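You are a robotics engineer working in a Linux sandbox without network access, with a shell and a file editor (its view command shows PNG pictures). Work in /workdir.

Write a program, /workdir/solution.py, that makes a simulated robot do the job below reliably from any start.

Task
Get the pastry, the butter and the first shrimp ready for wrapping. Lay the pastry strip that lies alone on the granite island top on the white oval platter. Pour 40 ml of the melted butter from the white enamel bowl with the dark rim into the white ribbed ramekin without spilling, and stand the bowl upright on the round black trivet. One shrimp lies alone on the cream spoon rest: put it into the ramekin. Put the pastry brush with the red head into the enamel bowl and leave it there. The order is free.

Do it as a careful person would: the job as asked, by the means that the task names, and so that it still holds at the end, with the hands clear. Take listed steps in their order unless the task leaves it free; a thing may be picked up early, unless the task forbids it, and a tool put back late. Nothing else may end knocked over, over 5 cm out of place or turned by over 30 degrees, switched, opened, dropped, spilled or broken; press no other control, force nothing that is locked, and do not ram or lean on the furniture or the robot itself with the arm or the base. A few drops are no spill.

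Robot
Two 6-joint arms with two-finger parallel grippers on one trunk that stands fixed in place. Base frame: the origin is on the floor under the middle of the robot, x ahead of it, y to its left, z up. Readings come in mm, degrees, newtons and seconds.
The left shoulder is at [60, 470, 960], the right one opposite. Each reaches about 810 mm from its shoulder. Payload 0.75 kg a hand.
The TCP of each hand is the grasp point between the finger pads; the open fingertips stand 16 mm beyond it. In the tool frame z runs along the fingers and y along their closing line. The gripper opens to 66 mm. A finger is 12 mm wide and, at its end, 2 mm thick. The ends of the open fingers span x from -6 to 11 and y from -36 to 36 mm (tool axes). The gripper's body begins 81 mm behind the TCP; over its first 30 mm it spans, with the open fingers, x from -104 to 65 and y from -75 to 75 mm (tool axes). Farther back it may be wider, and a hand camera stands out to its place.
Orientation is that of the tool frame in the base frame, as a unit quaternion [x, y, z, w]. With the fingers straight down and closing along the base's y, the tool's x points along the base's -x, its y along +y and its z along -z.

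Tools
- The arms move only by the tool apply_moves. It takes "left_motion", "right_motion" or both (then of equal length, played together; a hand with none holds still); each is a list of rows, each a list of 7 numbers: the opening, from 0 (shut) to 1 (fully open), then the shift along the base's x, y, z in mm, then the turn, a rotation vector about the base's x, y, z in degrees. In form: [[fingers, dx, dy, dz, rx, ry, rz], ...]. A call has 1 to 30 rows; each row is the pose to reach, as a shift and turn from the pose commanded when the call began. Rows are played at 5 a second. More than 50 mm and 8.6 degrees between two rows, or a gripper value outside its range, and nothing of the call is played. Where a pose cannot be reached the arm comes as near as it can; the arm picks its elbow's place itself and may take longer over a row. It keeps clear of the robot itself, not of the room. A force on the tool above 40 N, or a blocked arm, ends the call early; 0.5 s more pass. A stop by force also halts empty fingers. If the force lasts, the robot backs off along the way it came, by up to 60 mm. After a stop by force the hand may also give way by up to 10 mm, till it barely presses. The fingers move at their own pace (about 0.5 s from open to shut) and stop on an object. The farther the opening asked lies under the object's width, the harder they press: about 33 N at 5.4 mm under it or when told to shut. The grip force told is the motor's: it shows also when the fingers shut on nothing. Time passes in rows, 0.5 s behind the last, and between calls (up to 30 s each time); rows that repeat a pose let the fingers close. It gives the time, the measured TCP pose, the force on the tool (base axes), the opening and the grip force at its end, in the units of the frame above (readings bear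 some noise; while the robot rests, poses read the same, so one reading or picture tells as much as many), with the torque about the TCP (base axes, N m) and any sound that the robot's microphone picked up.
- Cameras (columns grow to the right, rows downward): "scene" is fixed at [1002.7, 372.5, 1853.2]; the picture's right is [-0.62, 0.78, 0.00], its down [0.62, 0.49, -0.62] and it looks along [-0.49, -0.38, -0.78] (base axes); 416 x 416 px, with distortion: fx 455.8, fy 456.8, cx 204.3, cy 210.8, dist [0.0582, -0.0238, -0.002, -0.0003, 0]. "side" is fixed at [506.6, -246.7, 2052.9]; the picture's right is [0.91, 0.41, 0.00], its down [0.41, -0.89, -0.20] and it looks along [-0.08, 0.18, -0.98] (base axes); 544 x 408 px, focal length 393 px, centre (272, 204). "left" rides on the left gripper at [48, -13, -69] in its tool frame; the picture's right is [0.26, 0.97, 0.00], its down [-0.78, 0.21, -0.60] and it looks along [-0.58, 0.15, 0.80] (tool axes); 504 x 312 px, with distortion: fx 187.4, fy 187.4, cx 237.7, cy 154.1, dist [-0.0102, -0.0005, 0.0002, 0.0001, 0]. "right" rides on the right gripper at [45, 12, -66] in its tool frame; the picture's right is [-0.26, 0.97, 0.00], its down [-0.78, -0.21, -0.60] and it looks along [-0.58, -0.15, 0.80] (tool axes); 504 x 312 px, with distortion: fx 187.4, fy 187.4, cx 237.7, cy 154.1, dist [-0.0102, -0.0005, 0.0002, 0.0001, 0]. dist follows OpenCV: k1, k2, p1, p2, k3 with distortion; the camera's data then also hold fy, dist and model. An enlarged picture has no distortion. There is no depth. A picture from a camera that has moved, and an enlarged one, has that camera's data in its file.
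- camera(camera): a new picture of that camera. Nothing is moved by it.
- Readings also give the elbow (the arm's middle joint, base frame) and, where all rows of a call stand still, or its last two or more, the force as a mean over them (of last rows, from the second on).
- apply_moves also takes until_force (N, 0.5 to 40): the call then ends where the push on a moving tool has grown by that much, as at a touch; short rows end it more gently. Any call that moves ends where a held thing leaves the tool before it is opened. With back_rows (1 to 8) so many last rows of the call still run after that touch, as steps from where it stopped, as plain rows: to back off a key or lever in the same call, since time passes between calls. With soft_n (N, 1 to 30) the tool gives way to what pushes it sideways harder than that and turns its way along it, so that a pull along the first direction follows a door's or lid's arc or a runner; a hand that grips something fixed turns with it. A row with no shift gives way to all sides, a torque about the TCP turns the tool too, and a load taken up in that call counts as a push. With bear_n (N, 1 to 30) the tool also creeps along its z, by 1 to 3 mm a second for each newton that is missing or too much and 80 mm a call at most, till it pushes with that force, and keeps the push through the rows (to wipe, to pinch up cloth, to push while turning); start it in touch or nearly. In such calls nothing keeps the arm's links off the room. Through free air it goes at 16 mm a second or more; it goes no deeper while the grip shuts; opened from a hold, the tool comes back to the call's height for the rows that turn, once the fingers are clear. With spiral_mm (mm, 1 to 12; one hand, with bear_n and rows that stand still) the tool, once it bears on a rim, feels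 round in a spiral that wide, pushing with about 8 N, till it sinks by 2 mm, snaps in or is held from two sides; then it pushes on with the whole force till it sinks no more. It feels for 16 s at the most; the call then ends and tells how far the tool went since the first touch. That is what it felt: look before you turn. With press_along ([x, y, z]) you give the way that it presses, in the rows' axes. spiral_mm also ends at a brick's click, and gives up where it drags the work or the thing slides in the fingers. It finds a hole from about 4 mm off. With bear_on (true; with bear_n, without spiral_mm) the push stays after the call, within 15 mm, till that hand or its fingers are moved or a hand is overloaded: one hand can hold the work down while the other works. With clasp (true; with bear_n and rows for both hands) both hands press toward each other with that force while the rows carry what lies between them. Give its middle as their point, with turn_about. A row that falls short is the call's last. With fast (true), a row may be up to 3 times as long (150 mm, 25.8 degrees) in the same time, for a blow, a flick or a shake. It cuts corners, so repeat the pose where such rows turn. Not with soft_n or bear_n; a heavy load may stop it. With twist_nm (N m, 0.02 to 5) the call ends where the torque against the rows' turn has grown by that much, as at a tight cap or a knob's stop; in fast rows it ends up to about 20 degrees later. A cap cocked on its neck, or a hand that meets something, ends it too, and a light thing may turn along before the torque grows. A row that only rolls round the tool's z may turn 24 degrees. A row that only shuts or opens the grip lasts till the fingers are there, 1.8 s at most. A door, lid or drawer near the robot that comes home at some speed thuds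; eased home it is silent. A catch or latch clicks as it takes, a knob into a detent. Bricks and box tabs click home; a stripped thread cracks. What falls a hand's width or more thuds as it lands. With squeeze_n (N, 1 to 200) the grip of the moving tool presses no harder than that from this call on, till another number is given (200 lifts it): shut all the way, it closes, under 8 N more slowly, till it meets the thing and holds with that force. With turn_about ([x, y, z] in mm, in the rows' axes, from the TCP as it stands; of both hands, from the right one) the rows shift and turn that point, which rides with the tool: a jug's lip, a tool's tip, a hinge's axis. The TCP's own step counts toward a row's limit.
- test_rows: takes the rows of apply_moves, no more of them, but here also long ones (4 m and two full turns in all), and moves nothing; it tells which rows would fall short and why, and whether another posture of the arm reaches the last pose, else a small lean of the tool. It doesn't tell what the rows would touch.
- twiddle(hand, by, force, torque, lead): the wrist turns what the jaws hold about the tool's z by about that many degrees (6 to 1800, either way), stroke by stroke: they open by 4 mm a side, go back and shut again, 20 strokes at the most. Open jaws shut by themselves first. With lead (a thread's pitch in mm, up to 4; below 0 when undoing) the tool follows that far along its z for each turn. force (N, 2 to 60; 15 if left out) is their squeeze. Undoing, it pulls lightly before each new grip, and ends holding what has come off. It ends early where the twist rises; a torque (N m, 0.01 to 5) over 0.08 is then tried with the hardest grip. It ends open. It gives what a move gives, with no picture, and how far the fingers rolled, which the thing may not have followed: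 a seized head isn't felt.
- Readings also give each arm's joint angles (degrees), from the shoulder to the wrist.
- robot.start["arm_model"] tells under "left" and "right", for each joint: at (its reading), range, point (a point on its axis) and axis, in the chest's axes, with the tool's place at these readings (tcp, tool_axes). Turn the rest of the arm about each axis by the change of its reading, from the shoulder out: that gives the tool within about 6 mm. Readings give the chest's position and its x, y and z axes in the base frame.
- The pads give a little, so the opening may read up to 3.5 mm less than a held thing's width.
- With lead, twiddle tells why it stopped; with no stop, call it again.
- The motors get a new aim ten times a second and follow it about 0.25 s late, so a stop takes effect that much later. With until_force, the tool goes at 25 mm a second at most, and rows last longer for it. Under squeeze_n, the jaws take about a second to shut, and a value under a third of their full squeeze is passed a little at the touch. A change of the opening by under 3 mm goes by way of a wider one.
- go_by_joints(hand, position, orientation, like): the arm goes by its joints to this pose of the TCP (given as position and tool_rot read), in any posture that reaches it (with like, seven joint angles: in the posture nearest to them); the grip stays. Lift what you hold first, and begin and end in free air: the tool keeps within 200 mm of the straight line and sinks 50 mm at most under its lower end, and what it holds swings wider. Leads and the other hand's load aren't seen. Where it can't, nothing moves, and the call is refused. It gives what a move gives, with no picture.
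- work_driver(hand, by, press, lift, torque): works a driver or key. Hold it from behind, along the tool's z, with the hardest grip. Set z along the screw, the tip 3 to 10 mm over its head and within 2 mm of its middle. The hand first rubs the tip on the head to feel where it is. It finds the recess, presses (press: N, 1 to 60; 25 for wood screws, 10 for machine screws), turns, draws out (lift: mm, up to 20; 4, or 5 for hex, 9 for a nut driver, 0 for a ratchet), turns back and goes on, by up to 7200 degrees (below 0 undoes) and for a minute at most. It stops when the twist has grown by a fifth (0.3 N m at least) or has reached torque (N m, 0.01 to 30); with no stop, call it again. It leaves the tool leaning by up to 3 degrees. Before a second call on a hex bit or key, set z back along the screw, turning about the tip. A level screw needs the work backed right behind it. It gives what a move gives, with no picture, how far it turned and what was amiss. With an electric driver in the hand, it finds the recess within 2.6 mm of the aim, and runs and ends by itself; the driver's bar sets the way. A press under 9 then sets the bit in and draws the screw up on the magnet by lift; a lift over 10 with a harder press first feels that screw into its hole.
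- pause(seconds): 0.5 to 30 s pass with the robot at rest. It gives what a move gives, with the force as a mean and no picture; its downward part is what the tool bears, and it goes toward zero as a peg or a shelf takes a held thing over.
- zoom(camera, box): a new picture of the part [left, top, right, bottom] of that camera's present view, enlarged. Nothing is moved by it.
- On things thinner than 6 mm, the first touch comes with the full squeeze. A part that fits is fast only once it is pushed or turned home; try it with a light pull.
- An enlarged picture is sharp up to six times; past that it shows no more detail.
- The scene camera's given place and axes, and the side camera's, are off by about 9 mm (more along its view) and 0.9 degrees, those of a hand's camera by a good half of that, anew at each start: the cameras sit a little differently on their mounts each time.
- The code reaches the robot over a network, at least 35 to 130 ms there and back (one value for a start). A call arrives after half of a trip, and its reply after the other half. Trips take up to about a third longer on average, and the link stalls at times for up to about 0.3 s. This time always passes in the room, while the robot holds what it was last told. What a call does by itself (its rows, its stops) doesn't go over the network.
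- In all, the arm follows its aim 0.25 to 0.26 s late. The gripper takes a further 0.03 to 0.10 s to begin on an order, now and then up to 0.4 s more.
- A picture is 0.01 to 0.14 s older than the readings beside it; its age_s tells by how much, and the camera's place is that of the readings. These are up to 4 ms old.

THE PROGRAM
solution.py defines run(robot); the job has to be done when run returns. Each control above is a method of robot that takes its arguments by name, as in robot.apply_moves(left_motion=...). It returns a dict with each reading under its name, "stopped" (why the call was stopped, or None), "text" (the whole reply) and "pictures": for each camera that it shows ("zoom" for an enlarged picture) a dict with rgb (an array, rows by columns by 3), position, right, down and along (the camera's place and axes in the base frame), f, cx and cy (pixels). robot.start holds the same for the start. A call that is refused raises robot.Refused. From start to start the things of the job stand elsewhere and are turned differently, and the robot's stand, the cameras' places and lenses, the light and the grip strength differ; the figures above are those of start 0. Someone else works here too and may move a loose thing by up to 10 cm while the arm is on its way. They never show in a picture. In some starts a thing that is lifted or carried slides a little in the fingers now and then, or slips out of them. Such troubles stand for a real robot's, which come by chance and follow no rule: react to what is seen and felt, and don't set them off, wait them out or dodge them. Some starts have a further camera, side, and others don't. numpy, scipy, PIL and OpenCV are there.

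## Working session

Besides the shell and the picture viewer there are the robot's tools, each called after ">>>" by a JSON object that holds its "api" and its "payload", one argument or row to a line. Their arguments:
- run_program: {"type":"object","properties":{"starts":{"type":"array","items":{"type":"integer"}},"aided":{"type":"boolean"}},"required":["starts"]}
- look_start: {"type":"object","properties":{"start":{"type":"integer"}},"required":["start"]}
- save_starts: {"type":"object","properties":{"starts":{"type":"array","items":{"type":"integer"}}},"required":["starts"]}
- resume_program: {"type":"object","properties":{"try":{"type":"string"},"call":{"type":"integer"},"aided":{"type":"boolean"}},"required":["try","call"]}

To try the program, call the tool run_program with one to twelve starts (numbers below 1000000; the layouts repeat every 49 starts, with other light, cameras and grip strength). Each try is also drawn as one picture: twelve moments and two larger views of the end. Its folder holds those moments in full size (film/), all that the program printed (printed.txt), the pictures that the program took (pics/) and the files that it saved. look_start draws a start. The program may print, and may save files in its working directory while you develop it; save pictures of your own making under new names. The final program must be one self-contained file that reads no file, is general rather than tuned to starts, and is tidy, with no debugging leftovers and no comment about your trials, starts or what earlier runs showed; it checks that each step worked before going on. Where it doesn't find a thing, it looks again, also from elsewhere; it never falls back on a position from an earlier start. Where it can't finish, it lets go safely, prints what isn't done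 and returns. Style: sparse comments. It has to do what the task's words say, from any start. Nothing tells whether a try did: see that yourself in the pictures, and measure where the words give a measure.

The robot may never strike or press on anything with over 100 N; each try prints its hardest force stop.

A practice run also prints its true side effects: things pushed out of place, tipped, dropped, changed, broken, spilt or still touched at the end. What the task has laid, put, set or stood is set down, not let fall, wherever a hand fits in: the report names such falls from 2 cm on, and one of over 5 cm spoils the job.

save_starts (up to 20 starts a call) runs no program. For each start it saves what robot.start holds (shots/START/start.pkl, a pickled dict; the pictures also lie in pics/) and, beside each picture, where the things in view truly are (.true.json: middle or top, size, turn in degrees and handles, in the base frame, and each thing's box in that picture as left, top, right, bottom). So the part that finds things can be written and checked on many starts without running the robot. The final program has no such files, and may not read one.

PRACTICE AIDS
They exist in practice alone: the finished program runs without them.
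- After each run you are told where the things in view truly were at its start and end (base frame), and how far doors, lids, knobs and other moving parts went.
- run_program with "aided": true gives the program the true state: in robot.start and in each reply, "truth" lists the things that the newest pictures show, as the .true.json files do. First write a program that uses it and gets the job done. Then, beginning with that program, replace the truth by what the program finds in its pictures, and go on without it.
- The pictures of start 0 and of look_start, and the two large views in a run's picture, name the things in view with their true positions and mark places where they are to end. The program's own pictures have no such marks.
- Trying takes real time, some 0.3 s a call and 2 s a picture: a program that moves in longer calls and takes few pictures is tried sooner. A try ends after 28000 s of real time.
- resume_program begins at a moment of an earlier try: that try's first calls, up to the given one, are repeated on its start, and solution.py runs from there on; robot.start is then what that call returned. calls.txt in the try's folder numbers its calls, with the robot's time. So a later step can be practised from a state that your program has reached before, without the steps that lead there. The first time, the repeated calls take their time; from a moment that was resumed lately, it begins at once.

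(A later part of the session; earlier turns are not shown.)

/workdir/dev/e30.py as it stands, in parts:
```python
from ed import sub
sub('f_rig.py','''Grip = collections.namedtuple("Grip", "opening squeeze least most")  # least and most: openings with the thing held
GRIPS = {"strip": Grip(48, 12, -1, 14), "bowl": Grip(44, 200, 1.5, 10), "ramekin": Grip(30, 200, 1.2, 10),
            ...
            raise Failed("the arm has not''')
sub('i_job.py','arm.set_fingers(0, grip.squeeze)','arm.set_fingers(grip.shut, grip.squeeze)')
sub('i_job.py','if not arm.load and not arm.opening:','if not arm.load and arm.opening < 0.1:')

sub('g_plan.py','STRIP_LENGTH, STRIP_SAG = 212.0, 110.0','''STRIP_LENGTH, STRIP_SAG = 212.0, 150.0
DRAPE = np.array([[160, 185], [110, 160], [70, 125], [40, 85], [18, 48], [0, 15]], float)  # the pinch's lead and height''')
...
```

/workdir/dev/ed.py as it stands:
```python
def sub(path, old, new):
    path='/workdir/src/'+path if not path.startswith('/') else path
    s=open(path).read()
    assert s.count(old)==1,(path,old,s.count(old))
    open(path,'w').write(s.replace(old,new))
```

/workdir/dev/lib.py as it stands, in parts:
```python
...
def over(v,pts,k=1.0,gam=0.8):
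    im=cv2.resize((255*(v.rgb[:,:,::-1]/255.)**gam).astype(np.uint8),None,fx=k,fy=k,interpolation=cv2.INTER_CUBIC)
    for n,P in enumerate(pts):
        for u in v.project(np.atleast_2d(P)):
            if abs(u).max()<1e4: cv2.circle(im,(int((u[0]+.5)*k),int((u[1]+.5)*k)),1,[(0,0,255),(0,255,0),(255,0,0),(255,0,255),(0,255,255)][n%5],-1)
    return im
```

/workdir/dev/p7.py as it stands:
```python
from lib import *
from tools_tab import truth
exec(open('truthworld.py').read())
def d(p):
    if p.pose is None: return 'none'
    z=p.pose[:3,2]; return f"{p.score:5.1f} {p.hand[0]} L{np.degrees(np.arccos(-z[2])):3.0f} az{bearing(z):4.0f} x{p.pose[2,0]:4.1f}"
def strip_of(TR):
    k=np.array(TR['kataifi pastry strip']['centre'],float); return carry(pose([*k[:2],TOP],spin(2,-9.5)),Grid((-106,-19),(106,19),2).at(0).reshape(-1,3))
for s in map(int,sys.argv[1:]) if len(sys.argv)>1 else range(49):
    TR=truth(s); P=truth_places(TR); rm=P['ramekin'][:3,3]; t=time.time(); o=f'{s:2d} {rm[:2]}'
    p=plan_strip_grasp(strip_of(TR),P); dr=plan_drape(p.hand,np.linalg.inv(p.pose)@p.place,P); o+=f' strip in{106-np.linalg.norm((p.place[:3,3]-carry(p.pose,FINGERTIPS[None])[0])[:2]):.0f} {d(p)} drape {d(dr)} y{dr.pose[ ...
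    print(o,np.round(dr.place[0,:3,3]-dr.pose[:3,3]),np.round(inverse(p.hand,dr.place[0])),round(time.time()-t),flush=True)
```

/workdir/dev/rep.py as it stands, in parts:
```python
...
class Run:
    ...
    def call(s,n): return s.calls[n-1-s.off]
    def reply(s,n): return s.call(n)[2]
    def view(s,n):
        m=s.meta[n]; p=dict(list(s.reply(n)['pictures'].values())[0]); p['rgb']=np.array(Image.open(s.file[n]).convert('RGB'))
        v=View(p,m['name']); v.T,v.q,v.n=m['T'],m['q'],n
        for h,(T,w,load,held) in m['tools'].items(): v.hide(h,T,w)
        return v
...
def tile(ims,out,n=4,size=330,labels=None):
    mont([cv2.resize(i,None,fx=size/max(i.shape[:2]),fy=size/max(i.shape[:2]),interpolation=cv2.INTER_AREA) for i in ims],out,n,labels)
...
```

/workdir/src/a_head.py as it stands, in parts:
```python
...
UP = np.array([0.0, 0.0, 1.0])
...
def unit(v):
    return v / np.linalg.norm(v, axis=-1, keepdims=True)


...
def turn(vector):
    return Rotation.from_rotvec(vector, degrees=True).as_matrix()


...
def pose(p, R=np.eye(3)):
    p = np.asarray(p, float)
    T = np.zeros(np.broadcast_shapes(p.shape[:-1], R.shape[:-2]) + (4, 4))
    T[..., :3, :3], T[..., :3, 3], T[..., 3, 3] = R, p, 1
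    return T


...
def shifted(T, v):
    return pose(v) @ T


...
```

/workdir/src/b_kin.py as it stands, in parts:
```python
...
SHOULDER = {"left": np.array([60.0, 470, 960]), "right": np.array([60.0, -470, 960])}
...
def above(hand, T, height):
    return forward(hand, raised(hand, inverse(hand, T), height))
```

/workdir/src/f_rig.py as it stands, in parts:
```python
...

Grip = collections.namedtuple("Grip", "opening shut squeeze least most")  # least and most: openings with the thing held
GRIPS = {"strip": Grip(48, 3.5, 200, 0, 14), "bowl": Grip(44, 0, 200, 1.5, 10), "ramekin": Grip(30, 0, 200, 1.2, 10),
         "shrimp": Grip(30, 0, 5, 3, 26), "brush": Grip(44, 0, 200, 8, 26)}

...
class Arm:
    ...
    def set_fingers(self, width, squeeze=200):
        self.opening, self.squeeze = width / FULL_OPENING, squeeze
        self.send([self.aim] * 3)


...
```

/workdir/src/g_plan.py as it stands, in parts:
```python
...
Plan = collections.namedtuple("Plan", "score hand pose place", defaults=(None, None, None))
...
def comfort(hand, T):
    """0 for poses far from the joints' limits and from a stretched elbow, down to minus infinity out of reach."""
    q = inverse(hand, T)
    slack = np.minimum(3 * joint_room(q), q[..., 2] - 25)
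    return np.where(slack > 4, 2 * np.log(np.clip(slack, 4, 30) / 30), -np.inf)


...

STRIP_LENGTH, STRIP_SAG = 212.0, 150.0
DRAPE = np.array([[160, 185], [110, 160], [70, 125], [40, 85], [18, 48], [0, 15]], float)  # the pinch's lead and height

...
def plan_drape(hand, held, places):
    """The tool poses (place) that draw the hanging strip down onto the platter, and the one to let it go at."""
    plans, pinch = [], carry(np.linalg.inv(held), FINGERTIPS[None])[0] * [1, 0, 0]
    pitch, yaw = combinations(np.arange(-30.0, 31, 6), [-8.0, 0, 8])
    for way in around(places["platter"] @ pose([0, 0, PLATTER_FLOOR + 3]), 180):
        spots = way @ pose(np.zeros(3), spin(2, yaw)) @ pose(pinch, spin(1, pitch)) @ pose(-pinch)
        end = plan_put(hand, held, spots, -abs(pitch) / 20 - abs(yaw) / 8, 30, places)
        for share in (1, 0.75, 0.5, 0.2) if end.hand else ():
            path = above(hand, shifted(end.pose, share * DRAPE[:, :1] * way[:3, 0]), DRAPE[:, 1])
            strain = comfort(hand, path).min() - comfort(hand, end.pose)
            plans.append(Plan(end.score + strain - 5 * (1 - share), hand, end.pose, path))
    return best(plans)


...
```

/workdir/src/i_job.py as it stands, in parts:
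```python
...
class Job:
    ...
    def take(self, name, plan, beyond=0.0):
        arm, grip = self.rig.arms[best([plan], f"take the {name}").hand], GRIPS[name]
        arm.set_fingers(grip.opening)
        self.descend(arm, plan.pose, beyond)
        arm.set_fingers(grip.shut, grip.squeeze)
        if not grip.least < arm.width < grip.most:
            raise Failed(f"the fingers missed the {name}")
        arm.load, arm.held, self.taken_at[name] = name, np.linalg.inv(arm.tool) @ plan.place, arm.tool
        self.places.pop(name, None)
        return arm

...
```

```bash
cd /workdir/runs && for s in 0 1 2 3 4 5 6 11; do echo == $s; grep -E "Z |set_fingers|lower|STOP|TEXT" 015_start$s/dev.txt | cut -c1-200 | sed 's/\.0//g'; done
```

```text
== 0
[ 73  86.7]    set_fingers(left 48) -> None <[ 542.2  265.1 1061. ] x-78 z158/-19> w48 q[ -24.   19.   67.    2.   72. -128.] e[-0.  -0.2 -1.   0.1  0.3 -0.2] F[-12.7, 4.4, -3.8] 
[ 98 114.3]    lower(left 924.52) -> 932.10 <[489.3 110.5 932.1] x169 z168/-8> w48 q[-42.  37.  60.   7.  73. -34.] e[-0.1 -1.6 -0.2 -0.1 -0.1  0.1] F[-1.6, 2.7, -2.7] 
[ 99 115.9]    set_fingers(left 3.50 200) -> None <[488.8 110.5 931.9] x169 z168/-7> w3.5 q[-42.  37.  60.   7.  73. -34.] e[ 0.  -1.6 -0.2 -0.  -0.1  0.1] F[-6.5, 5.9, -4.1] 
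[101 120.3]  Z lifted [ 477.1  121.1 1098.7] [516, 115, 1034] [[531, 95, 924], [543, 126, 939], [449, 129, 1095], [449, 129, 1095]]
[109 132.4]    Z glide [ 577.7  295.6 1109.2] [590, 266, 1039] [[614, 258, 970], [577, 328, 1112], [577, 328, 1112], [579, 252, 990]]
[111 134.4]    Z glide [ 583.7  303.  1084.4] [595, 268, 1021] [[617, 249, 960], [584, 335, 1089], [584, 335, 1089], [585, 251, 976]]
[113 136.5]    Z glide [ 590.1  309.9 1050. ] [600, 263, 998] [[624, 236, 972], [590, 342, 1056], [590, 342, 1056], [590, 228, 961]]
[115 138.8]    Z glide [ 594.6  315.3 1011.9] [606, 261, 972] [[633, 231, 948], [595, 348, 1019], [595, 348, 1019], [602, 212, 940]]
[117 141.3]    Z glide [596.2 318.8 971.9] [609, 261, 950] [[637, 226, 947], [596, 352, 979], [596, 352, 979], [608, 206, 932]]
[119 143.6]    Z glide [595.8 323.5 937.9] [610, 263, 934] [[641, 231, 938], [596, 356, 944], [596, 356, 944], [612, 207, 936]]
[125 149.3]    lower(left 941.51) -> 9391 <[596.7 322.6 939. ] x98 z174/-85> w3.5 q[-13.  44.  46.  -5.  88.  68.] e[ 0.  -1.7 -0.4 -0.   0.2 -0. ] F[22.3, -4.7, 4.4] 
[126 150.7]    set_fingers(left 40) -> None <[595.1 323.2 938.9] x98 z174/-88> w39.5 q[-13.  44.  46.  -5.  88.  68.] e[ 0.  -1.7 -0.5 -0.  -0.1 -0. ] F[-14.6, 2.2, -6.3] 
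== 1
[ 61  84.2]    set_fingers(left 48) -> None <[ 497.7  296.8 1065.4] x-152 z164/-72> w48 q[-14.  16.  70. -18.  87. -44.] e[-0.1 -0.3 -1.2  0.1  0.3 -0.1] F[-17.1, 3.2, -9.4] 
[ 87 116.6]    lower(left 923.45) -> 930.89 <[396.1 111.7 930.9] x-13 z176/162> w48 q[-44.  31.  70.  -6.  84. 147.] e[-0.1 -1.3 -0.1 -0.2 -0.  -0.2] F[1.5, -1, -0.2] 
[ 88 118.7]    set_fingers(left 3.50 200) -> None <[395.5 111.2 932. ] x-13 z177/164> w4.6 q[-44.  31.  70.  -6.  84. 147.] e[ 0.  -1.1 -0.2 -0.1  0.1 -0.1] F[0.6, -0.4, 0.7] 
[ 89 120.1]  STOPPED stopped in row 4 (left hand): the held thing left the tool; the commanded pose is now the measured one {'left': ([0, 0.1, 4.2], [44, 28.7, 0, 69.7, 6.2, 83.9, -146.9]), 'rig
== 2
[ 67  89.5]    set_fingers(left 48) -> None <[ 477.5  225.6 1072.3] x-136 z171/-21> w48 q[-32.  19.  62.   3.  88. -77.] e[-0.1 -0.4 -0.2  0.1 -0.3  0. ] F[-12.2, 7.7, -7] 
[ 93 117]    lower(left 923.45) -> 929.81 <[393.1  65.1 929.8] x169 z177/5> w48 q[-52.  35.  63.   4.  79. -43.] e[ 0.1 -1.6 -0.3 -0.  -0.1 -0.1] F[-2.9, 3.1, -3.3] 
[ 94 118.9]    set_fingers(left 3.50 200) -> None <[393.7  65.2 930. ] x169 z177/2> w4.2 q[-52.  35.  63.   4.  79. -43.] e[-0.  -1.6 -0.3 -0.1 -0.  -0.1] F[1.7, -2.5, 0.4] 
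[ 96 123.3]  Z lifted [ 379.8   79.2 1098.2] [419, 71, 1034] [[431, 52, 923], [446, 81, 939], [351, 88, 1102], [351, 88, 1102]]
[104 134.5]    Z glide [ 484.   296.6 1106.2] [499, 313, 1029] [[524, 322, 1034], [484, 328, 1059], [483, 271, 1128], [522, 289, 928]]
[106 137.5]    Z glide [ 493.3  244.4 1082.8] [505, 279, 1014] [[493, 219, 1105], [524, 306, 968], [489, 301, 955], [493, 219, 1105]]
[108 140]    Z glide [ 500.1  202.  1050. ] [509, 237, 986] [[501, 176, 1072], [524, 294, 921], [491, 294, 921], [501, 176, 1072]]
[110 142.6]    Z glide [ 505.   167.2 1009.4] [511, 217, 960] [[507, 141, 1030], [524, 294, 921], [491, 294, 922], [507, 141, 1030]]
[112 145.9]    Z glide [507.8 147.3 973.3] [512, 207, 942] [[511, 120, 994], [524, 294, 921], [491, 294, 922], [511, 120, 994]]
[114 150.1]    Z glide [507.3 128.2 938.7] [508, 199, 930] [[511, 100, 956], [527, 290, 921], [495, 295, 922], [511, 100, 956]]
[121 157.7]    lower(left 940.18) -> 940.96 <[508.7 129.6 941. ] x-90 z177/-85> w3.5 q[ -37.   46.   42.   -1.   89. -129.] e[-0.  -1.6  0.3  0.2 -0.1 -0.1] F[10.8, -8.1, 4.4] 
[122 159.1]    set_fingers(left 40) -> None <[508.4 130.2 940. ] x-90 z177/-88> w39.7 q[ -37.   46.   42.   -1.   88. -129.] e[-0.  -1.6  0.1  0.1  0.  -0.1] F[10.8, -7.3, 3.5] 
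== 3
[ 70  86.8]    set_fingers(left 48) -> None <[ 516.1  251.3 1061.5] x-109 z158/-48> w48 q[-21.  16.  72. -13.  73. -93.] e[ 0.2 -0.1 -1.   0.1  0.1  0.2] F[-16.4, 6.3, -8.3] 
[ 96 118.7]    lower(left 923.43) -> 932.39 <[437.9  63.8 932.4] x-9 z171/-7> w48 q[-49.  39.  56.   3.  78. 140.] e[-0.  -1.6 -0.6  0.1  0.2 -0.2] F[2.6, -4, 0.4] 
[ 97 120.3]    set_fingers(left 3.50 200) -> None <[438.4  63.6 932.3] x-9 z171/-7> w3.6 q[-49.  39.  57.   3.  78. 140.] e[-0.  -1.6 -0.7 -0.   0.4 -0.2] F[10.6, -12.1, 3.3] 
[ 99 124.7]  Z lifted [ 431.5   77.2 1108.5] [463, 65, 1040] [[473, 48, 1025], [481, 79, 974], [401, 75, 1102], [401, 75, 1102]]
[109 149.6]    Z glide [ 544.5  209.3 1108.3] [546, 166, 1036] [[566, 151, 970], [540, 231, 1109], [540, 231, 1109], [529, 152, 929]]
[111 152.7]    Z glide [ 550.1  230.8 1086.3] [549, 186, 1019] [[568, 167, 987], [546, 252, 1088], [546, 252, 1088], [536, 162, 973]]
[113 155.2]    Z glide [ 555.1  246.6 1049.4] [553, 198, 990] [[572, 171, 972], [551, 268, 1053], [551, 268, 1053], [545, 162, 943]]
[115 157.5]    Z glide [ 559.1  259.8 1012.6] [556, 202, 968] [[579, 170, 951], [556, 282, 1017], [556, 282, 1017], [549, 158, 930]]
[117 159.8]    Z glide [561.8 270.8 973.4] [559, 207, 949] [[585, 173, 937], [559, 292, 978], [559, 292, 978], [553, 156, 927]]
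[119 161.9]    Z glide [561.7 280.  940. ] [559, 212, 934] [[559, 301, 946], [559, 301, 946], [509, 191, 929], [558, 156, 935]]
[125 167.8]    lower(left 940.85) -> 938.34 <[560.4 284.4 938.3] x-90 z177/-95> w3.6 q[ -19.   38.   56.   -6.   85. -109.] e[ 0.1 -1.6 -0.3 -0.1 -0.1 -0.1] F[8.3, -3.6, 2.2] 
[126 169.2]    set_fingers(left 40) -> None <[560.4 284.4 938.3] x-90 z177/-95> w39.6 q[ -19.   38.   56.   -6.   85. -109.] e[ 0.1 -1.6 -0.4  0.   0.  -0.1] F[13.7, -5.1, 2.6] 
== 4
[ 58  87.6]    set_fingers(left 48) -> None <[ 491.7  195.2 1068.2] x-152 z164/-71> w48.1 q[-29.  23.  58.  -8.  86. -58.] e[-0.1 -0.3 -0.  -0.1 -0.3 -0.1] F[-12.2, 8.2, -5.3] 
[ 85 117.9]    lower(left 923.49) -> 928.54 <[387.6  11.3 928.5] x-11 z165/-9> w48.1 q[-59.  38.  60.  15.  72. 129.] e[ 0.  -1.3 -0.6 -0.2  0.4 -0. ] F[12, -19.3, 5] 
[ 86 120.1]    set_fingers(left 3.50 200) -> None <[385.5  12.3 929.1] x-11 z165/-9> w1.6 q[-59.  37.  60.  14.  72. 129.] e[ 0.1 -0.9 -1.1 -0.1  0.4 -0.1] F[9.2, -15.6, 5.6] 
[ 88 124.5]  Z lifted [ 382.    26.2 1105.5] [426, 43, 1062] [[465, 63, 962], [463, 73, 963], [355, 40, 1088], [369, 24, 1099]]
[ 97 147.1]    Z glide [ 493.1  155.7 1109.3] [403, 63, 932] [[497, 105, 929], [479, 131, 928], [309, 17, 923], [309, 17, 923]]
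[ 99 150.4]    Z glide [ 498.2  177.  1084.3] [403, 63, 932] [[497, 105, 929], [479, 131, 928], [309, 17, 923], [309, 17, 923]]
[101 152.8]    Z glide [ 502.6  192.  1050.9] [403, 63, 932] [[497, 105, 929], [479, 131, 928], [309, 17, 923], [309, 17, 923]]
[103 155.1]    Z glide [ 509.   207.6 1011.6] [403, 63, 932] [[497, 105, 929], [479, 131, 928], [309, 17, 923], [309, 17, 923]]
[105 157.2]    Z glide [510.  214.2 973.5] [403, 63, 932] [[497, 105, 929], [479, 131, 928], [309, 17, 923], [309, 17, 923]]
[107 159.4]    Z glide [511.3 224.4 941.7] [403, 63, 932] [[497, 105, 929], [479, 131, 928], [309, 17, 923], [309, 17, 923]]
[113 165.3]    lower(left 941.47) -> 939.83 <[509.7 229.3 939.8] x-91 z177/-96> w3.9 q[ -28.   32.   67.    0.   80. -117.] e[ 0.2 -1.6 -0.3  0.1 -0.1 -0.1] F[-10.7, 3.7, -5.6] 
[114 166.8]    set_fingers(left 40) -> None <[510.  229.6 940.4] x-91 z177/-94> w40 q[ -28.   32.   67.    0.   80. -117.] e[ 0.2 -1.6 -0.2  0.1 -0.2 -0.1] F[-8.5, 4.5, -6.1] 
== 5
[ 58  87.3]    set_fingers(left 48) -> None <[ 515.3  273.  1067. ] x-107 z164/-26> w48 q[-22.  16.  68.  -4.  79. -97.] e[ 0.3 -0.1 -0.1 -0.2 -0.1  0.5] F[1.6, -1.7, 6.5] 
[ 82 114.4]    lower(left 9250) -> 933.61 <[461.6 109.4 933.6] x170 z162/-8> w47.6 q[-45.  29.  75.   9.  62. -40.] e[-0.1 -1.4 -0.5 -0.   0.1 -0.2] F[4.7, -4.6, 3.1] 
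[ 83 116.5]    set_fingers(left 3.50 200) -> None <[460.7 108.9 933.7] x170 z162/-10> w3.5 q[-45.  29.  75.   9.  62. -40.] e[-0.2 -1.3 -0.5  0.4  0.1 -0.3] F[5.3, -5.3, 0.2] 
[ 85 121]  Z lifted [ 450.2  122.1 1104.5] [479, 117, 1058] [[501, 130, 1004], [414, 128, 1087], [406, 113, 1085], [497, 93, 1038]]
[ 93 132.1]    Z glide [ 539.8  359.3 1111.1] [548, 376, 1050] [[572, 389, 1020], [534, 393, 1051], [532, 321, 1128], [546, 313, 1133]]
[ 95 135.1]    Z glide [ 547.1  310.4 1082.1] [553, 333, 1026] [[556, 265, 1105], [572, 373, 937], [541, 369, 931], [541, 272, 1100]]
[ 97 137.7]    Z glide [ 556.1  270.6 1049.1] [559, 302, 997] [[566, 225, 1071], [575, 368, 931], [542, 368, 931], [551, 233, 1067]]
[ 99 140.2]    Z glide [ 560.1  237.5 1011.7] [561, 281, 971] [[572, 193, 1033], [574, 368, 930], [541, 366, 931], [557, 200, 1030]]
[101 142.6]    Z glide [562.4 214.8 973.9] [562, 268, 949] [[575, 170, 995], [574, 367, 930], [542, 366, 930], [560, 177, 993]]
[103 146]    Z glide [560.3 196.1 944. ] [558, 253, 934] [[574, 151, 966], [578, 351, 926], [545, 355, 927], [559, 158, 963]]
[110 153.3]    lower(left 940.74) -> 944.51 <[559.7 201.7 944.5] x-91 z168/-90> w3.5 q[ -23.   43.   47.  -14.   84. -113.] e[ 0.  -1.5 -0.4  0.  -0.  -0.1] F[-11.8, 4.3, -5.6] 
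[111 154.8]    set_fingers(left 40) -> None <[559.7 202.  945.7] x-91 z168/-90> w40.5 q[ -23.   43.   47.  -14.   85. -113.] e[ 0.  -1.5 -0.2  0.  -0.2 -0.1] F[-16.8, 7.2, -6.7] 
== 6
[ 64  85.5]    set_fingers(left 48) -> None <[ 542.6  229.4 1057.6] x-65 z154/-23> w48.1 q[ -27.   18.   70.    0.   66. -146.] e[ 0.2 -0.  -0.7 -0.   0.3  0.3] F[-1.9, 0.2, 3] 
[ 92 120.5]    lower(left 923.37) -> 930.23 <[488.1  66.9 930.2] x-10 z159/-8> w47.6 q[-48.  39.  59.  13.  66. 138.] e[ 0.1 -1.6 -0.2 -0.3  0.   0.2] F[9.1, -10.4, 3.8] 
[ 93 122.1]    set_fingers(left 3.50 200) -> None <[487.1  65.  929.7] x-10 z159/-9> w4.1 q[-48.  39.  59.  13.  66. 138.] e[ 0.3 -1.5 -0.4 -0.1  0.3  0.3] F[6.9, -7.7, -0.4] 
[ 95 126.5]  Z lifted [ 484.    77.4 1105.8] [519, 65, 1039] [[537, 45, 928], [544, 76, 943], [451, 76, 1099], [451, 76, 1099]]
[105 150.1]    Z glide [ 582.8  255.6 1108.7] [588, 217, 1036] [[575, 281, 1112], [575, 281, 1112], [568, 206, 930], [608, 203, 1003]]
[107 151.9]    Z glide [ 590.3  263.  1089.3] [594, 221, 1022] [[582, 288, 1093], [582, 288, 1093], [568, 205, 928], [615, 205, 990]]
[109 153.9]    Z glide [ 596.3  268.2 1050.2] [603, 215, 994] [[588, 293, 1055], [588, 293, 1055], [569, 193, 928], [625, 188, 951]]
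[111 156]    Z glide [ 601.   274.5 1012.8] [609, 218, 969] [[593, 299, 1019], [593, 299, 1019], [570, 188, 929], [620, 171, 936]]
[113 158]    Z glide [602.3 277.2 975.1] [612, 218, 949] [[595, 301, 982], [595, 301, 982], [570, 187, 929], [623, 168, 930]]
[115 160.1]    Z glide [602.9 282.5 942.3] [612, 221, 933] [[596, 306, 950], [596, 306, 950], [569, 185, 929], [624, 168, 936]]
[120 164.8]    lower(left 941.12) -> 941.99 <[600.5 290.5 942. ] x-82 z165/-83> w3.9 q[ -14.   43.   47.  -16.   84. -110.] e[ 0.  -1.7 -0.6 -0.  -0.  -0.2] F[-16.5, 3.6, -6.7] 
[121 166.1]    set_fingers(left 40) -> None <[600.6 290.5 942.5] x-82 z165/-82> w40 q[ -14.   43.   47.  -16.   84. -110.] e[ 0.  -1.7 -0.5 -0.  -0.  -0.2] F[-4, 0.7, -2] 
== 11
[ 73  86.1]    set_fingers(left 48) -> None <[ 498.3  174.5 1056.9] x-78 z159/-18> w47.9 q[ -36.   20.   65.    6.   74. -141.] e[-0.1 -0.2 -0.5 -0.2  0.1  0.2] F[-6.1, 5.9, -1] 
[100 118.5]    lower(left 923.24) -> 930.79 <[436.8  13.6 930.8] x-10 z156/-9> w47.6 q[-56.  40.  58.  18.  67. 129.] e[ 0.2 -1.7 -0.  -0.  -0.2 -0.2] F[1.4, -3.5, 1.4] 
[101 120.1]    set_fingers(left 3.50 200) -> None <[437.   12.9 930.7] x-10 z156/-10> w3.4 q[-56.  39.  58.  17.  66. 129.] e[ 0.1 -1.6 -0.2  0.2  0.1 -0. ] F[6.7, -13.2, 3.6] 
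[103 124.5]  Z lifted [ 436.4   26.7 1105.7] [467, 15, 1037] [[481, -4, 924], [486, 28, 940], [404, 28, 1101], [404, 28, 1101]]
[112 147]    Z glide [ 542.9  157.9 1111.2] [542, 117, 1040] [[539, 185, 1111], [539, 185, 1111], [522, 103, 930], [560, 101, 1007]]
[114 149.8]    Z glide [ 550.4  179.8 1089.5] [551, 138, 1024] [[570, 118, 993], [546, 206, 1090], [546, 206, 1090], [538, 116, 977]]
[116 152.1]    Z glide [ 554.2  196.3 1052.2] [552, 140, 998] [[569, 109, 972], [550, 223, 1054], [550, 223, 1054], [536, 102, 959]]
[118 154.3]    Z glide [ 559.7  209.7 1011.2] [557, 145, 971] [[571, 96, 940], [556, 236, 1015], [556, 236, 1015], [544, 92, 942]]
[120 156.4]    Z glide [559.9 220.8 974.1] [558, 150, 951] [[574, 97, 935], [556, 247, 979], [556, 247, 979], [548, 91, 941]]
[122 158.4]    Z glide [561.2 230.1 942.2] [564, 156, 934] [[558, 256, 948], [558, 256, 948], [529, 98, 927], [576, 98, 931]]
[127 163.1]    lower(left 9417) -> 942.26 <[560.5 238.5 942.3] x-90 z162/-90> w3.4 q[ -19.   37.   58.  -19.   79. -106.] e[ 0.1 -1.5 -0.4 -0.  -0.1 -0. ] F[-6.3, 1.6, -3.9] 
[128 164.6]    set_fingers(left 40) -> None <[560.5 238.5 942.5] x-90 z162/-90> w40.5 q[ -19.   37.   58.  -19.   79. -106.] e[ 0.1 -1.5 -0.4 -0.  -0.1 -0. ] F[-7.6, 2, -4] 
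```

```bash
cd /workdir/dev && cat > a28.py <<'EOF'
exec(open('/workdir/dev/rep.py').read())
import re
ims=[];lab=[]
for name in sys.argv[1:]:
    r=Run(name); txt=open(r.dir+'/dev.txt').read(); ns=[int(n) for n in re.findall(r'\[ *(\d+) [^\]]*\] +Z ',txt)]
    ns=[n for n in ns if n in r.meta][:7]
    for n in ns: ims.append(over(r.view(n),[])); lab.append(f'{name[9:]} {n}')
    while len(ims)%7: ims.append(np.zeros((50,50,3),np.uint8)); lab.append('')
tile(ims,'/tmp/a.png',7,260,lab)
EOF
python3 a28.py 015_start0 015_start2 015_start3 015_start4 015_start5 015_start6
```

```text
(no output)
```

View /tmp/a.png

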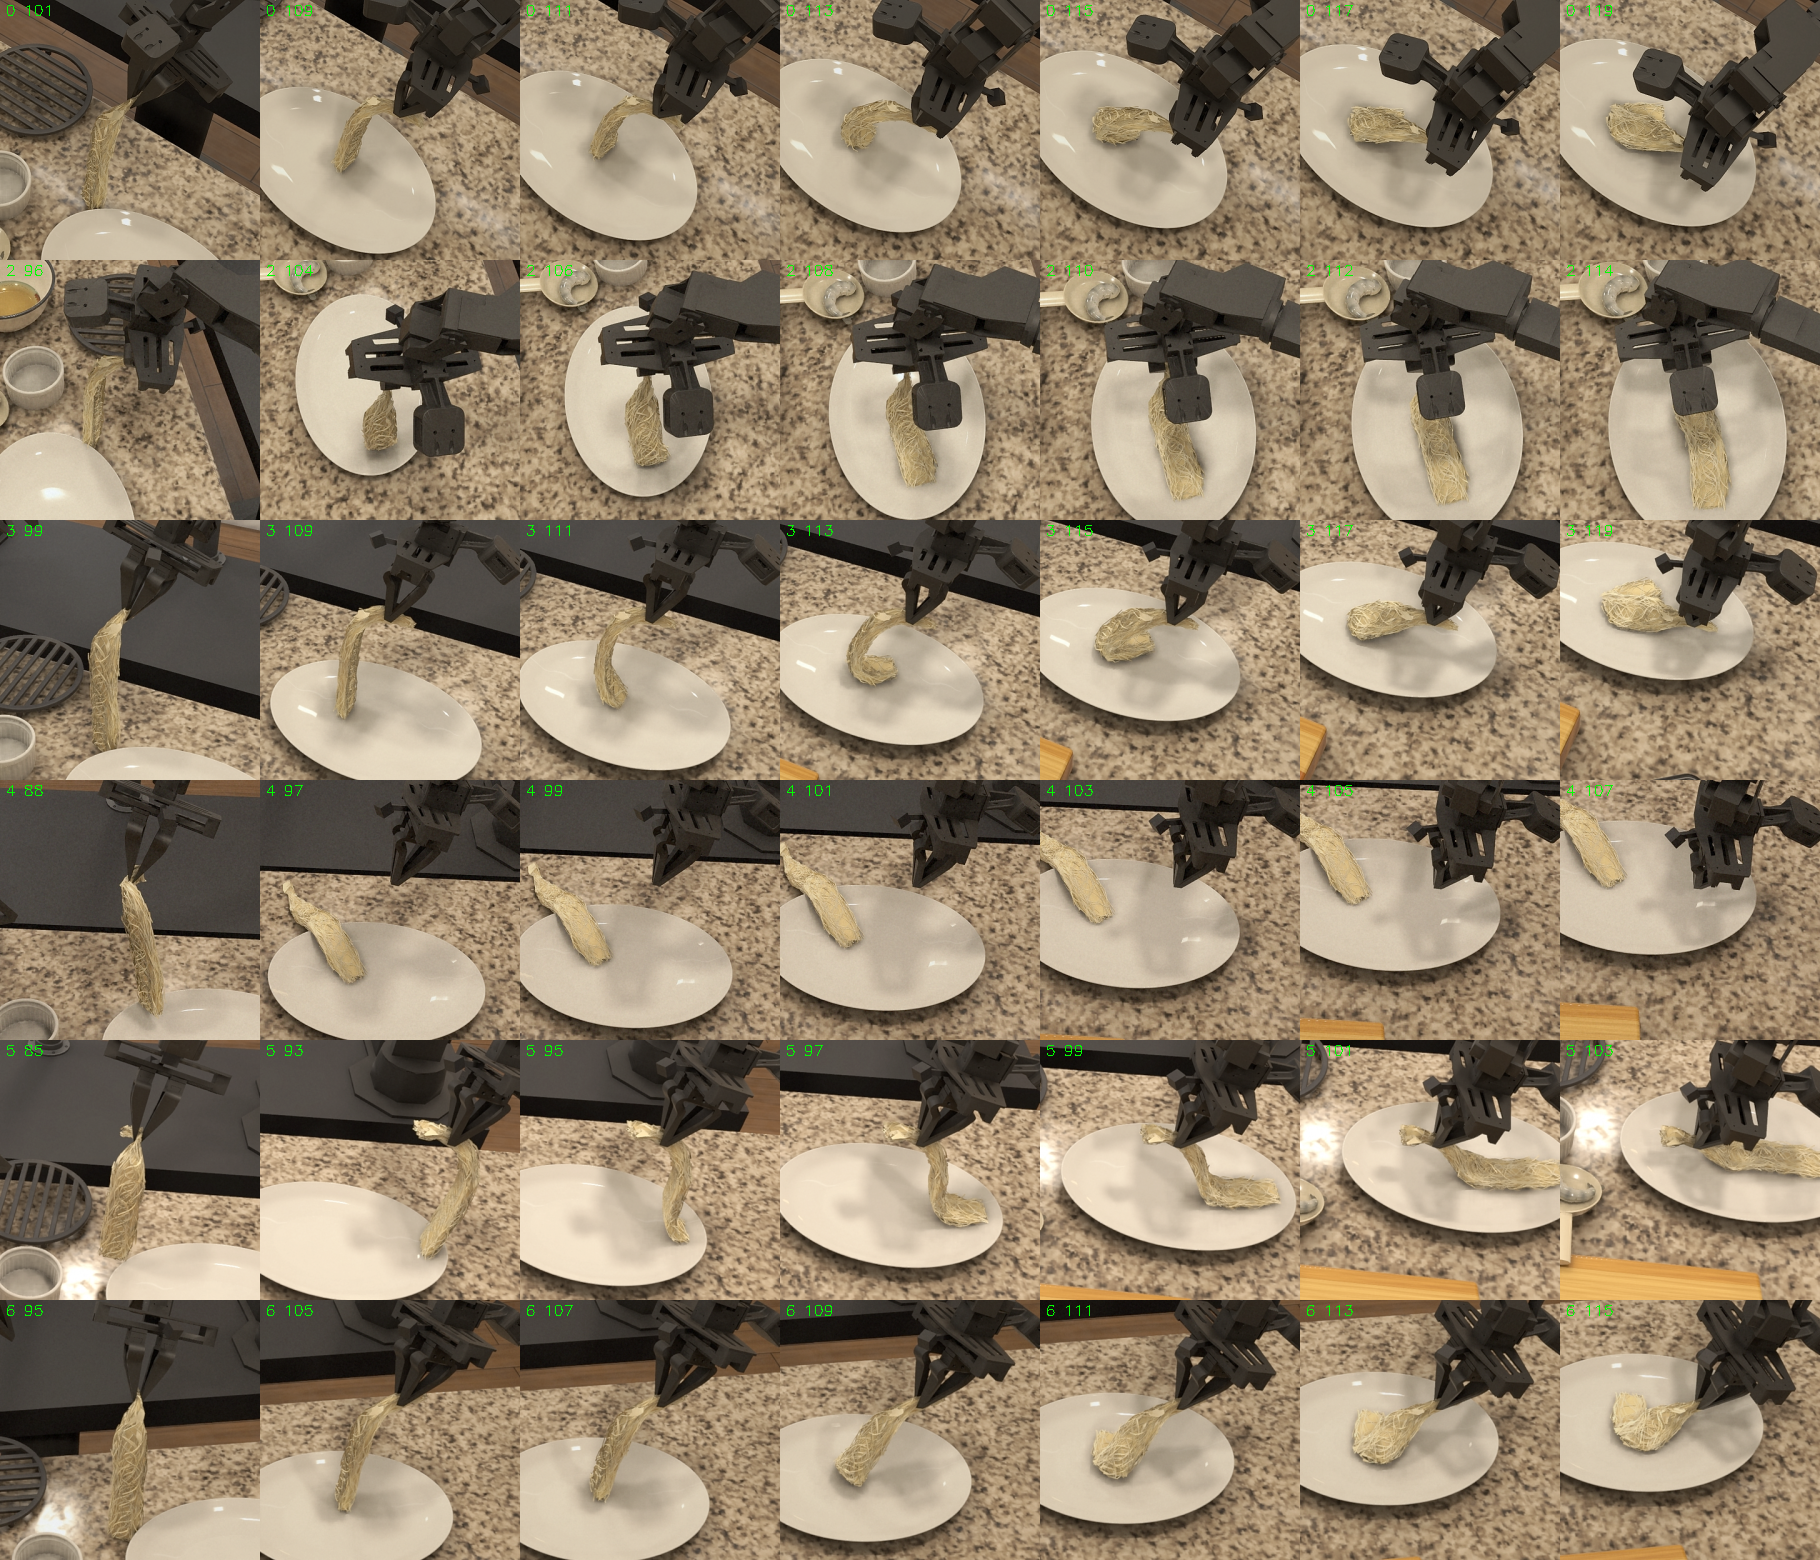

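```bash
cd /workdir/dev && cat > a29.py <<'EOF'
exec(open('/workdir/dev/rep.py').read())
for name,a,b in [x.split(':') for x in sys.argv[1:]]:
    r=Run(name); print(name)
    for n in range(int(a),min(int(b),len(r.calls))+1):
        c,kw,rp=r.call(n)
        if isinstance(rp,str) or 'left_position' not in rp: continue
        t=[t for t in rp.get('truth',[]) if 'kataifi pastry strip'==t['name']]
        print(n,c,len(kw.get('left_motion',[])),rp['t'],rp['left_position'],'w',rp['left_gripper_width'],'f',rp['left_grasp_force'],t[0]['centre'] if t else '',t[0]['corners'] if t else '')
EOF
python3 a29.py 015_start1:86:91 015_start4:84:97 015_start0:98:108 015_start2:93:103 015_start3:96:100 015_start5:82:86 015_start6:92:96 015_start11:100:104| sed 's/\.0//g'; ls ../runs/015_start1/film ../runs/015_start1/pics | tail -30 | tr '\n' ' '
```

```text
015_start1
86 apply_moves 2 115.7 [394.2, 118, 932.2] w 47.8 f 0.1 [478, 101, 919] [[585, 102, 916], [379, 130, 915], [364, 113, 918], [580, 70, 914]]
87 apply_moves 1 116.6 [394.1, 118.2, 932.3] w 48 f 0.3 [478, 101, 919] [[585, 102, 916], [379, 130, 915], [364, 113, 918], [580, 70, 914]]
88 apply_moves 3 118.7 [393.5, 117.7, 933.4] w 4.6 f 5.3 [477, 96, 920] [[584, 104, 916], [371, 120, 919], [371, 120, 919], [582, 72, 914]]
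89 apply_moves 19 120.1 [394.3, 117.6, 952.7] w 3.6 f 2.2 [478, 98, 927] [[584, 104, 917], [375, 120, 936], [379, 115, 934], [582, 72, 914]]
90 go_by_joints 0 120.9 [394.4, 117.6, 951.1] w 3.6 f 1.4 [478, 98, 926] [[584, 104, 916], [375, 120, 934], [379, 115, 932], [582, 72, 914]]
91 go_by_joints 0 121.8 [395.2, 116.9, 952.2] w 3.6 f 1.7 [478, 98, 927] [[584, 104, 916], [376, 120, 935], [380, 114, 933], [582, 72, 914]]
015_start4
84 apply_moves 2 117.1 [389.7, 9.5, 931.1] w 47.4 f 0.1 [478, 1, 919] [[585, 2, 916], [379, 29, 915], [364, 13, 918], [580, -30, 914]]
85 apply_moves 1 117.9 [389.4, 9.9, 931.2] w 48.1 f 0 [478, 1, 919] [[585, 2, 916], [379, 29, 915], [364, 13, 918], [580, -30, 914]]
86 apply_moves 3 120.1 [387.4, 10.9, 931.7] w 1.6 f 0.1 [479, 5, 919] [[585, 1, 916], [367, 15, 920], [367, 15, 920], [579, -31, 914]]
87 apply_moves 19 124.5 [374.9, 30.9, 1121.1] w 2.5 f 0 [428, 41, 1062] [[468, 56, 963], [467, 67, 963], [355, 40, 1088], [369, 25, 1098]]
89 apply_moves 30 131.4 [408.7, 81.3, 1164.7] w 3.9 f 0.1 [403, 63, 932] [[497, 105, 929], [479, 132, 928], [309, 17, 924], [309, 17, 924]]
90 apply_moves 30 138 [458.2, 135, 1161.8] w 3.9 f 0 [403, 63, 932] [[497, 105, 929], [479, 131, 928], [309, 17, 923], [309, 17, 923]]
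91 apply_moves 25 143.6 [482.5, 171.7, 1161.2] w 3.9 f 0.1 [403, 63, 932] [[497, 105, 929], [479, 131, 928], [309, 17, 923], [309, 17, 923]]
96 apply_moves 12 147.1 [491.3, 163, 1124.2] w 3.9 f 0.1 [403, 63, 932] [[497, 105, 929], [479, 131, 928], [309, 17, 923], [309, 17, 923]]
015_start0
98 apply_moves 1 114.3 [492.1, 108.3, 932.9] w 48 f 0.3 [578, 101, 919] [[685, 102, 916], [479, 129, 915], [464, 113, 918], [680, 70, 914]]
99 apply_moves 3 115.9 [491.6, 108.3, 932.7] w 3.5 f 2.2 [578, 98, 920] [[685, 103, 916], [461, 117, 917], [461, 117, 917], [681, 71, 914]]
100 apply_moves 19 120.3 [475, 122.7, 1115.7] w 3.5 f 2.6 [516, 114, 1034] [[532, 95, 924], [543, 125, 939], [449, 129, 1095], [449, 129, 1095]]
102 apply_moves 30 127 [527.1, 300.9, 1204.7] w 3.5 f 2.8 [545, 272, 1117] [[570, 268, 1047], [528, 332, 1190], [528, 332, 1190], [536, 258, 1102]]
103 apply_moves 8 129.2 [562.6, 300.5, 1159.3] w 3.5 f 2.2 [577, 271, 1071] [[600, 264, 999], [565, 332, 1145], [565, 332, 1145], [566, 258, 1020]]
108 apply_moves 11 132.4 [575.7, 295.9, 1125.6] w 3.5 f 2.5 [589, 266, 1039] [[613, 258, 970], [577, 328, 1112], [577, 328, 1112], [578, 252, 990]]
015_start2
93 apply_moves 1 117 [394.8, 58.2, 930.8] w 48 f 0.1 [478, 51, 919] [[585, 52, 916], [379, 80, 915], [364, 63, 918], [580, 20, 914]]
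94 apply_moves 3 118.9 [395.4, 58.3, 931] w 4.2 f 1.6 [478, 51, 920] [[585, 52, 916], [363, 71, 917], [363, 71, 917], [581, 21, 914]]
95 apply_moves 19 123.3 [379.6, 77, 1116.9] w 4.2 f 2.1 [418, 72, 1034] [[431, 53, 923], [445, 82, 938], [351, 88, 1102], [351, 88, 1102]]
97 apply_moves 30 130.1 [466.9, 294.4, 1162.3] w 4.2 f 1 [486, 314, 1062] [[510, 314, 1026], [486, 332, 944], [463, 279, 1160], [464, 267, 1166]]
98 apply_moves 3 131.4 [467.9, 303.2, 1161.8] w 4.2 f 1.1 [486, 322, 1061] [[510, 321, 1067], [483, 337, 1041], [465, 287, 1160], [467, 276, 1167]]
103 apply_moves 10 134.5 [483, 298.6, 1123] w 4.2 f 1.4 [499, 313, 1029] [[524, 322, 1034], [484, 328, 1059], [483, 271, 1128], [522, 289, 928]]
015_start3
96 apply_moves 1 118.7 [434.4, 60.5, 931.2] w 48 f 0.1 [528, 51, 919] [[635, 52, 916], [429, 79, 915], [414, 63, 918], [630, 20, 914]]
97 apply_moves 3 120.3 [434.9, 60.3, 931.1] w 3.6 f 2.3 [528, 47, 920] [[635, 52, 916], [412, 61, 915], [412, 61, 915], [631, 21, 914]]
98 apply_moves 19 124.7 [420, 77.9, 1120.8] w 3.6 f 2.5 [466, 64, 1040] [[480, 45, 928], [487, 77, 943], [401, 75, 1102], [401, 75, 1102]]
100 apply_moves 30 131.5 [450.7, 122.3, 1162.7] w 3.6 f 1.7 [472, 145, 1061] [[496, 142, 1067], [470, 160, 1041], [449, 94, 1161], [449, 94, 1161]]
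015_start5
82 apply_moves 1 114.4 [462.5, 111.2, 931.9] w 47.6 f 0.1 [528, 101, 919] [[635, 102, 916], [429, 129, 915], [414, 113, 918], [630, 70, 914]]
83 apply_moves 3 116.5 [461.6, 110.6, 932.1] w 3.5 f 3.9 [528, 101, 920] [[635, 102, 916], [424, 117, 914], [415, 101, 920], [630, 70, 914]]
84 apply_moves 19 121 [444.9, 127.2, 1117.3] w 3.5 f 3.4 [481, 116, 1059] [[507, 127, 973], [414, 128, 1087], [405, 113, 1085], [508, 94, 958]]
86 apply_moves 30 127.9 [518, 348.6, 1163.3] w 3.5 f 3.3 [535, 362, 1087] [[562, 376, 991], [537, 387, 975], [510, 304, 1161], [522, 295, 1167]]
015_start6
92 apply_moves 1 120.5 [484.9, 63.3, 929.4] w 47.6 f 0.1 [578, 51, 919] [[685, 52, 916], [479, 80, 915], [464, 63, 918], [680, 20, 914]]
93 apply_moves 3 122.1 [483.9, 61.4, 928.9] w 4.1 f 2.3 [577, 48, 920] [[685, 52, 916], [461, 63, 917], [461, 63, 917], [681, 21, 914]]
94 apply_moves 19 126.5 [470.3, 77.9, 1116.6] w 3.9 f 1.4 [519, 65, 1039] [[540, 42, 929], [547, 74, 944], [451, 76, 1099], [451, 76, 1099]]
96 apply_moves 30 133.3 [500, 140.3, 1161.2] w 3.9 f 1.9 [525, 160, 1061] [[547, 153, 1067], [517, 177, 990], [499, 114, 1166], [499, 114, 1166]]
015_start11
100 apply_moves 1 118.5 [434.2, 12.2, 929] w 47.6 f 0.1 [528, 1, 919] [[635, 2, 916], [429, 30, 915], [414, 13, 918], [630, -30, 914]]
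101 apply_moves 3 120.1 [434.4, 11.5, 928.9] w 3.4 f 3.3 [528, -3, 920] [[635, 3, 916], [412, 13, 917], [412, 13, 917], [631, -29, 914]]
102 apply_moves 19 124.5 [423.2, 29.5, 1115] w 3.4 f 2.2 [469, 14, 1037] [[486, -7, 926], [491, 26, 941], [404, 28, 1101], [404, 28, 1101]]
104 apply_moves 30 131.2 [456.6, 82.5, 1164.3] w 3.4 f 2.8 [482, 98, 1061] [[507, 95, 1067], [479, 112, 1078], [456, 79, 1163], [455, 59, 1172]]
056_right.json 056_right.png 060_zoom.json 060_zoom.png 061_zoom.json 061_zoom.png 062_zoom.json 062_zoom.png 066_zoom.json 066_zoom.png 067_zoom.json 067_zoom.png 068_zoom.json 068_zoom.png 076_zoom.json 076_zoom.png 077_zoom.json 077_zoom.png 078_zoom.json 078_zoom.png 079_zoom.json 079_zoom.png 084_zoom.json 084_zoom.png 085_zoom.json 085_zoom.png 086_zoom.json 086_zoom.png 087_zoom.json 087_zoom.png 
```

```bash
cd /workdir/dev && python3 - <<'EOF'
from ed import sub
sub('g_plan.py','''STRIP_LENGTH, STRIP_SAG = 212.0, 150.0
DRAPE = np.array([[160, 185], [110, 160], [70, 125], [40, 85], [18, 48], [0, 15]], float)  # the pinch's lead and height''',
'''STRIP_LENGTH, STRIP_SAG = 212.0, 170.0
DRAPE_LEAD = np.array([170.0, 115, 70, 40, 18, 0])[:, None]  # of the pinch, toward where the free end is to lie
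DRAPE_HEIGHT = np.array([205.0, 165, 125, 85, 48, 15])''')
sub('g_plan.py','''        for share in (1, 0.75, 0.5, 0.2) if end.hand else ():
            path = above(hand, shifted(end.pose, share * DRAPE[:, :1] * way[:3, 0]), DRAPE[:, 1])
            strain = comfort(hand, path).min() - comfort(hand, end.pose)
            plans.append(Plan(end.score + strain - 5 * (1 - share), hand, end.pose, path))
''','''        for share, lean in itertools.product((1, 0.6, 0.2), (0, 12, 24, 36)) if end.hand else ():
            outward = lean * DRAPE_LEAD / DRAPE_LEAD[0] * unit(np.cross(end.pose[:3, 3] - SHOULDER[hand], UP))
            path = pose(end.pose[:3, 3] + share * DRAPE_LEAD * way[:3, 0], turn(outward) @ end.pose[:3, :3])
            path = above(hand, path, DRAPE_HEIGHT)
            strain = comfort(hand, path).min() - comfort(hand, end.pose)
            plans.append(Plan(end.score + strain - 10 * (1 - share) - lean / 30, hand, end.pose, path))
''')
sub('f_rig.py','''Grip = collections.namedtuple("Grip", "opening shut squeeze least most")  # least and most: openings with the thing held
GRIPS = {"strip": Grip(48, 3.5, 200, 0, 14), "bowl": Grip(44, 0, 200, 1.5, 10), "ramekin": Grip(30, 0, 200, 1.2, 10),
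         "shrimp": Grip(30, 0, 5, 3, 26), "brush": Grip(44, 0, 200, 8, 26)}''',
'''# least and most: the opening with the thing held; stages: openings to close to in turn, till the fingers press
Grip = collections.namedtuple("Grip", "opening squeeze least most stages", defaults=[(0,)])
GRIPS = {"strip": Grip(48, 200, -1, 14, (3, 1.3, 0)), "bowl": Grip(44, 200, 1.5, 10), "ramekin": Grip(30, 200, 1.2, 10),
         "shrimp": Grip(30, 5, 3, 26), "brush": Grip(44, 200, 8, 26)}''')
sub('i_job.py','''        arm.set_fingers(grip.shut, grip.squeeze)
''','''        for width in grip.stages:
            arm.set_fingers(width, grip.squeeze)
            if self.rig.reply[arm.hand + "_grasp_force"] > 1.5:
                break
''')
EOF
python3 p7.py 0 1 2 3 4 5 6 11 24 25 30 9
```

```text
 0 [600.   0.] strip in30  -3.2 l L 15 az  -9 x-0.3 drape  -3.1 l L 15 az -82 x-0.3 y77 [ -25. -157.  202.] [-28.  17.  65. -10.  48.  62.] 1
 1 [500.   0.] strip in30  -1.1 l L  9 az  -9 x-0.2 drape  -1.0 l L  9 az -90 x-0.2 y76 [ -27. -153.  201.] [-32.  17.  55.  -8.  82.  59.] 1
 2 [500. -50.] strip in30  -1.4 l L  6 az  -9 x 0.1 drape  -1.4 l L  6 az -90 x 0.1 y80 [ -24. -151.  202.] [ -38.   16.   60.   -2.   69. -127.] 1
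 3 [550. -50.] strip in30  -1.9 l L 12 az  -9 x 0.2 drape  -1.8 l L 12 az -90 x 0.2 y82 [ -24. -154.  202.] [ -34.   16.   66.   -6.   50. -119.] 1
 4 [ 500. -100.] strip in30  -1.5 l L 15 az  -9 x 0.3 drape  -1.4 l L 15 az -90 x 0.3 y83 [ -23. -152.  202.] [ -39.   20.   56.  -10.   64. -125.] 1
 5 [550.   0.] strip in30  -1.7 l L  6 az  -9 x 0.1 drape  -1.6 l L  6 az -90 x 0.1 y80 [ -26. -154.  202.] [ -31.   20.   53.   -2.   73. -120.] 1
 6 [600. -50.] strip in30  -3.1 l L 24 az  -9 x 0.4 drape  -2.8 l L 24 az -82 x 0.4 y84 [ -24. -157.  202.] [ -29.   20.   64.  -23.   42. -110.] 1
11 [ 550. -100.] strip in30  -2.1 l L 24 az  -9 x 0.4 drape  -1.8 l L 24 az -90 x 0.4 y85 [ -23. -155.  202.] [ -34.   20.   64.  -24.   43. -107.] 1
24 [450. -50.] strip in30  -1.0 l L  6 az  -9 x 0.1 drape  -1.0 l L  6 az -90 x 0.1 y80 [ -25. -149.  201.] [ -40.   14.   58.   -5.   82. -130.] 1
25 [600. -50.] strip in30  -3.1 l L 24 az  -9 x 0.4 drape  -2.8 l L 24 az -82 x 0.4 y84 [ -24. -157.  202.] [ -29.   20.   64.  -23.   42. -110.] 1
30 [ 500. -100.] strip in30  -1.5 l L 15 az  -9 x 0.3 drape  -1.4 l L 15 az -90 x 0.3 y83 [ -23. -152.  202.] [ -39.   20.   56.  -10.   64. -125.] 1
 9 [500.   0.] strip in30  -1.1 l L  9 az  -9 x-0.2 drape  -1.0 l L  9 az -90 x-0.2 y76 [ -27. -153.  201.] [-32.  17.  55.  -8.  82.  59.] 1
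```

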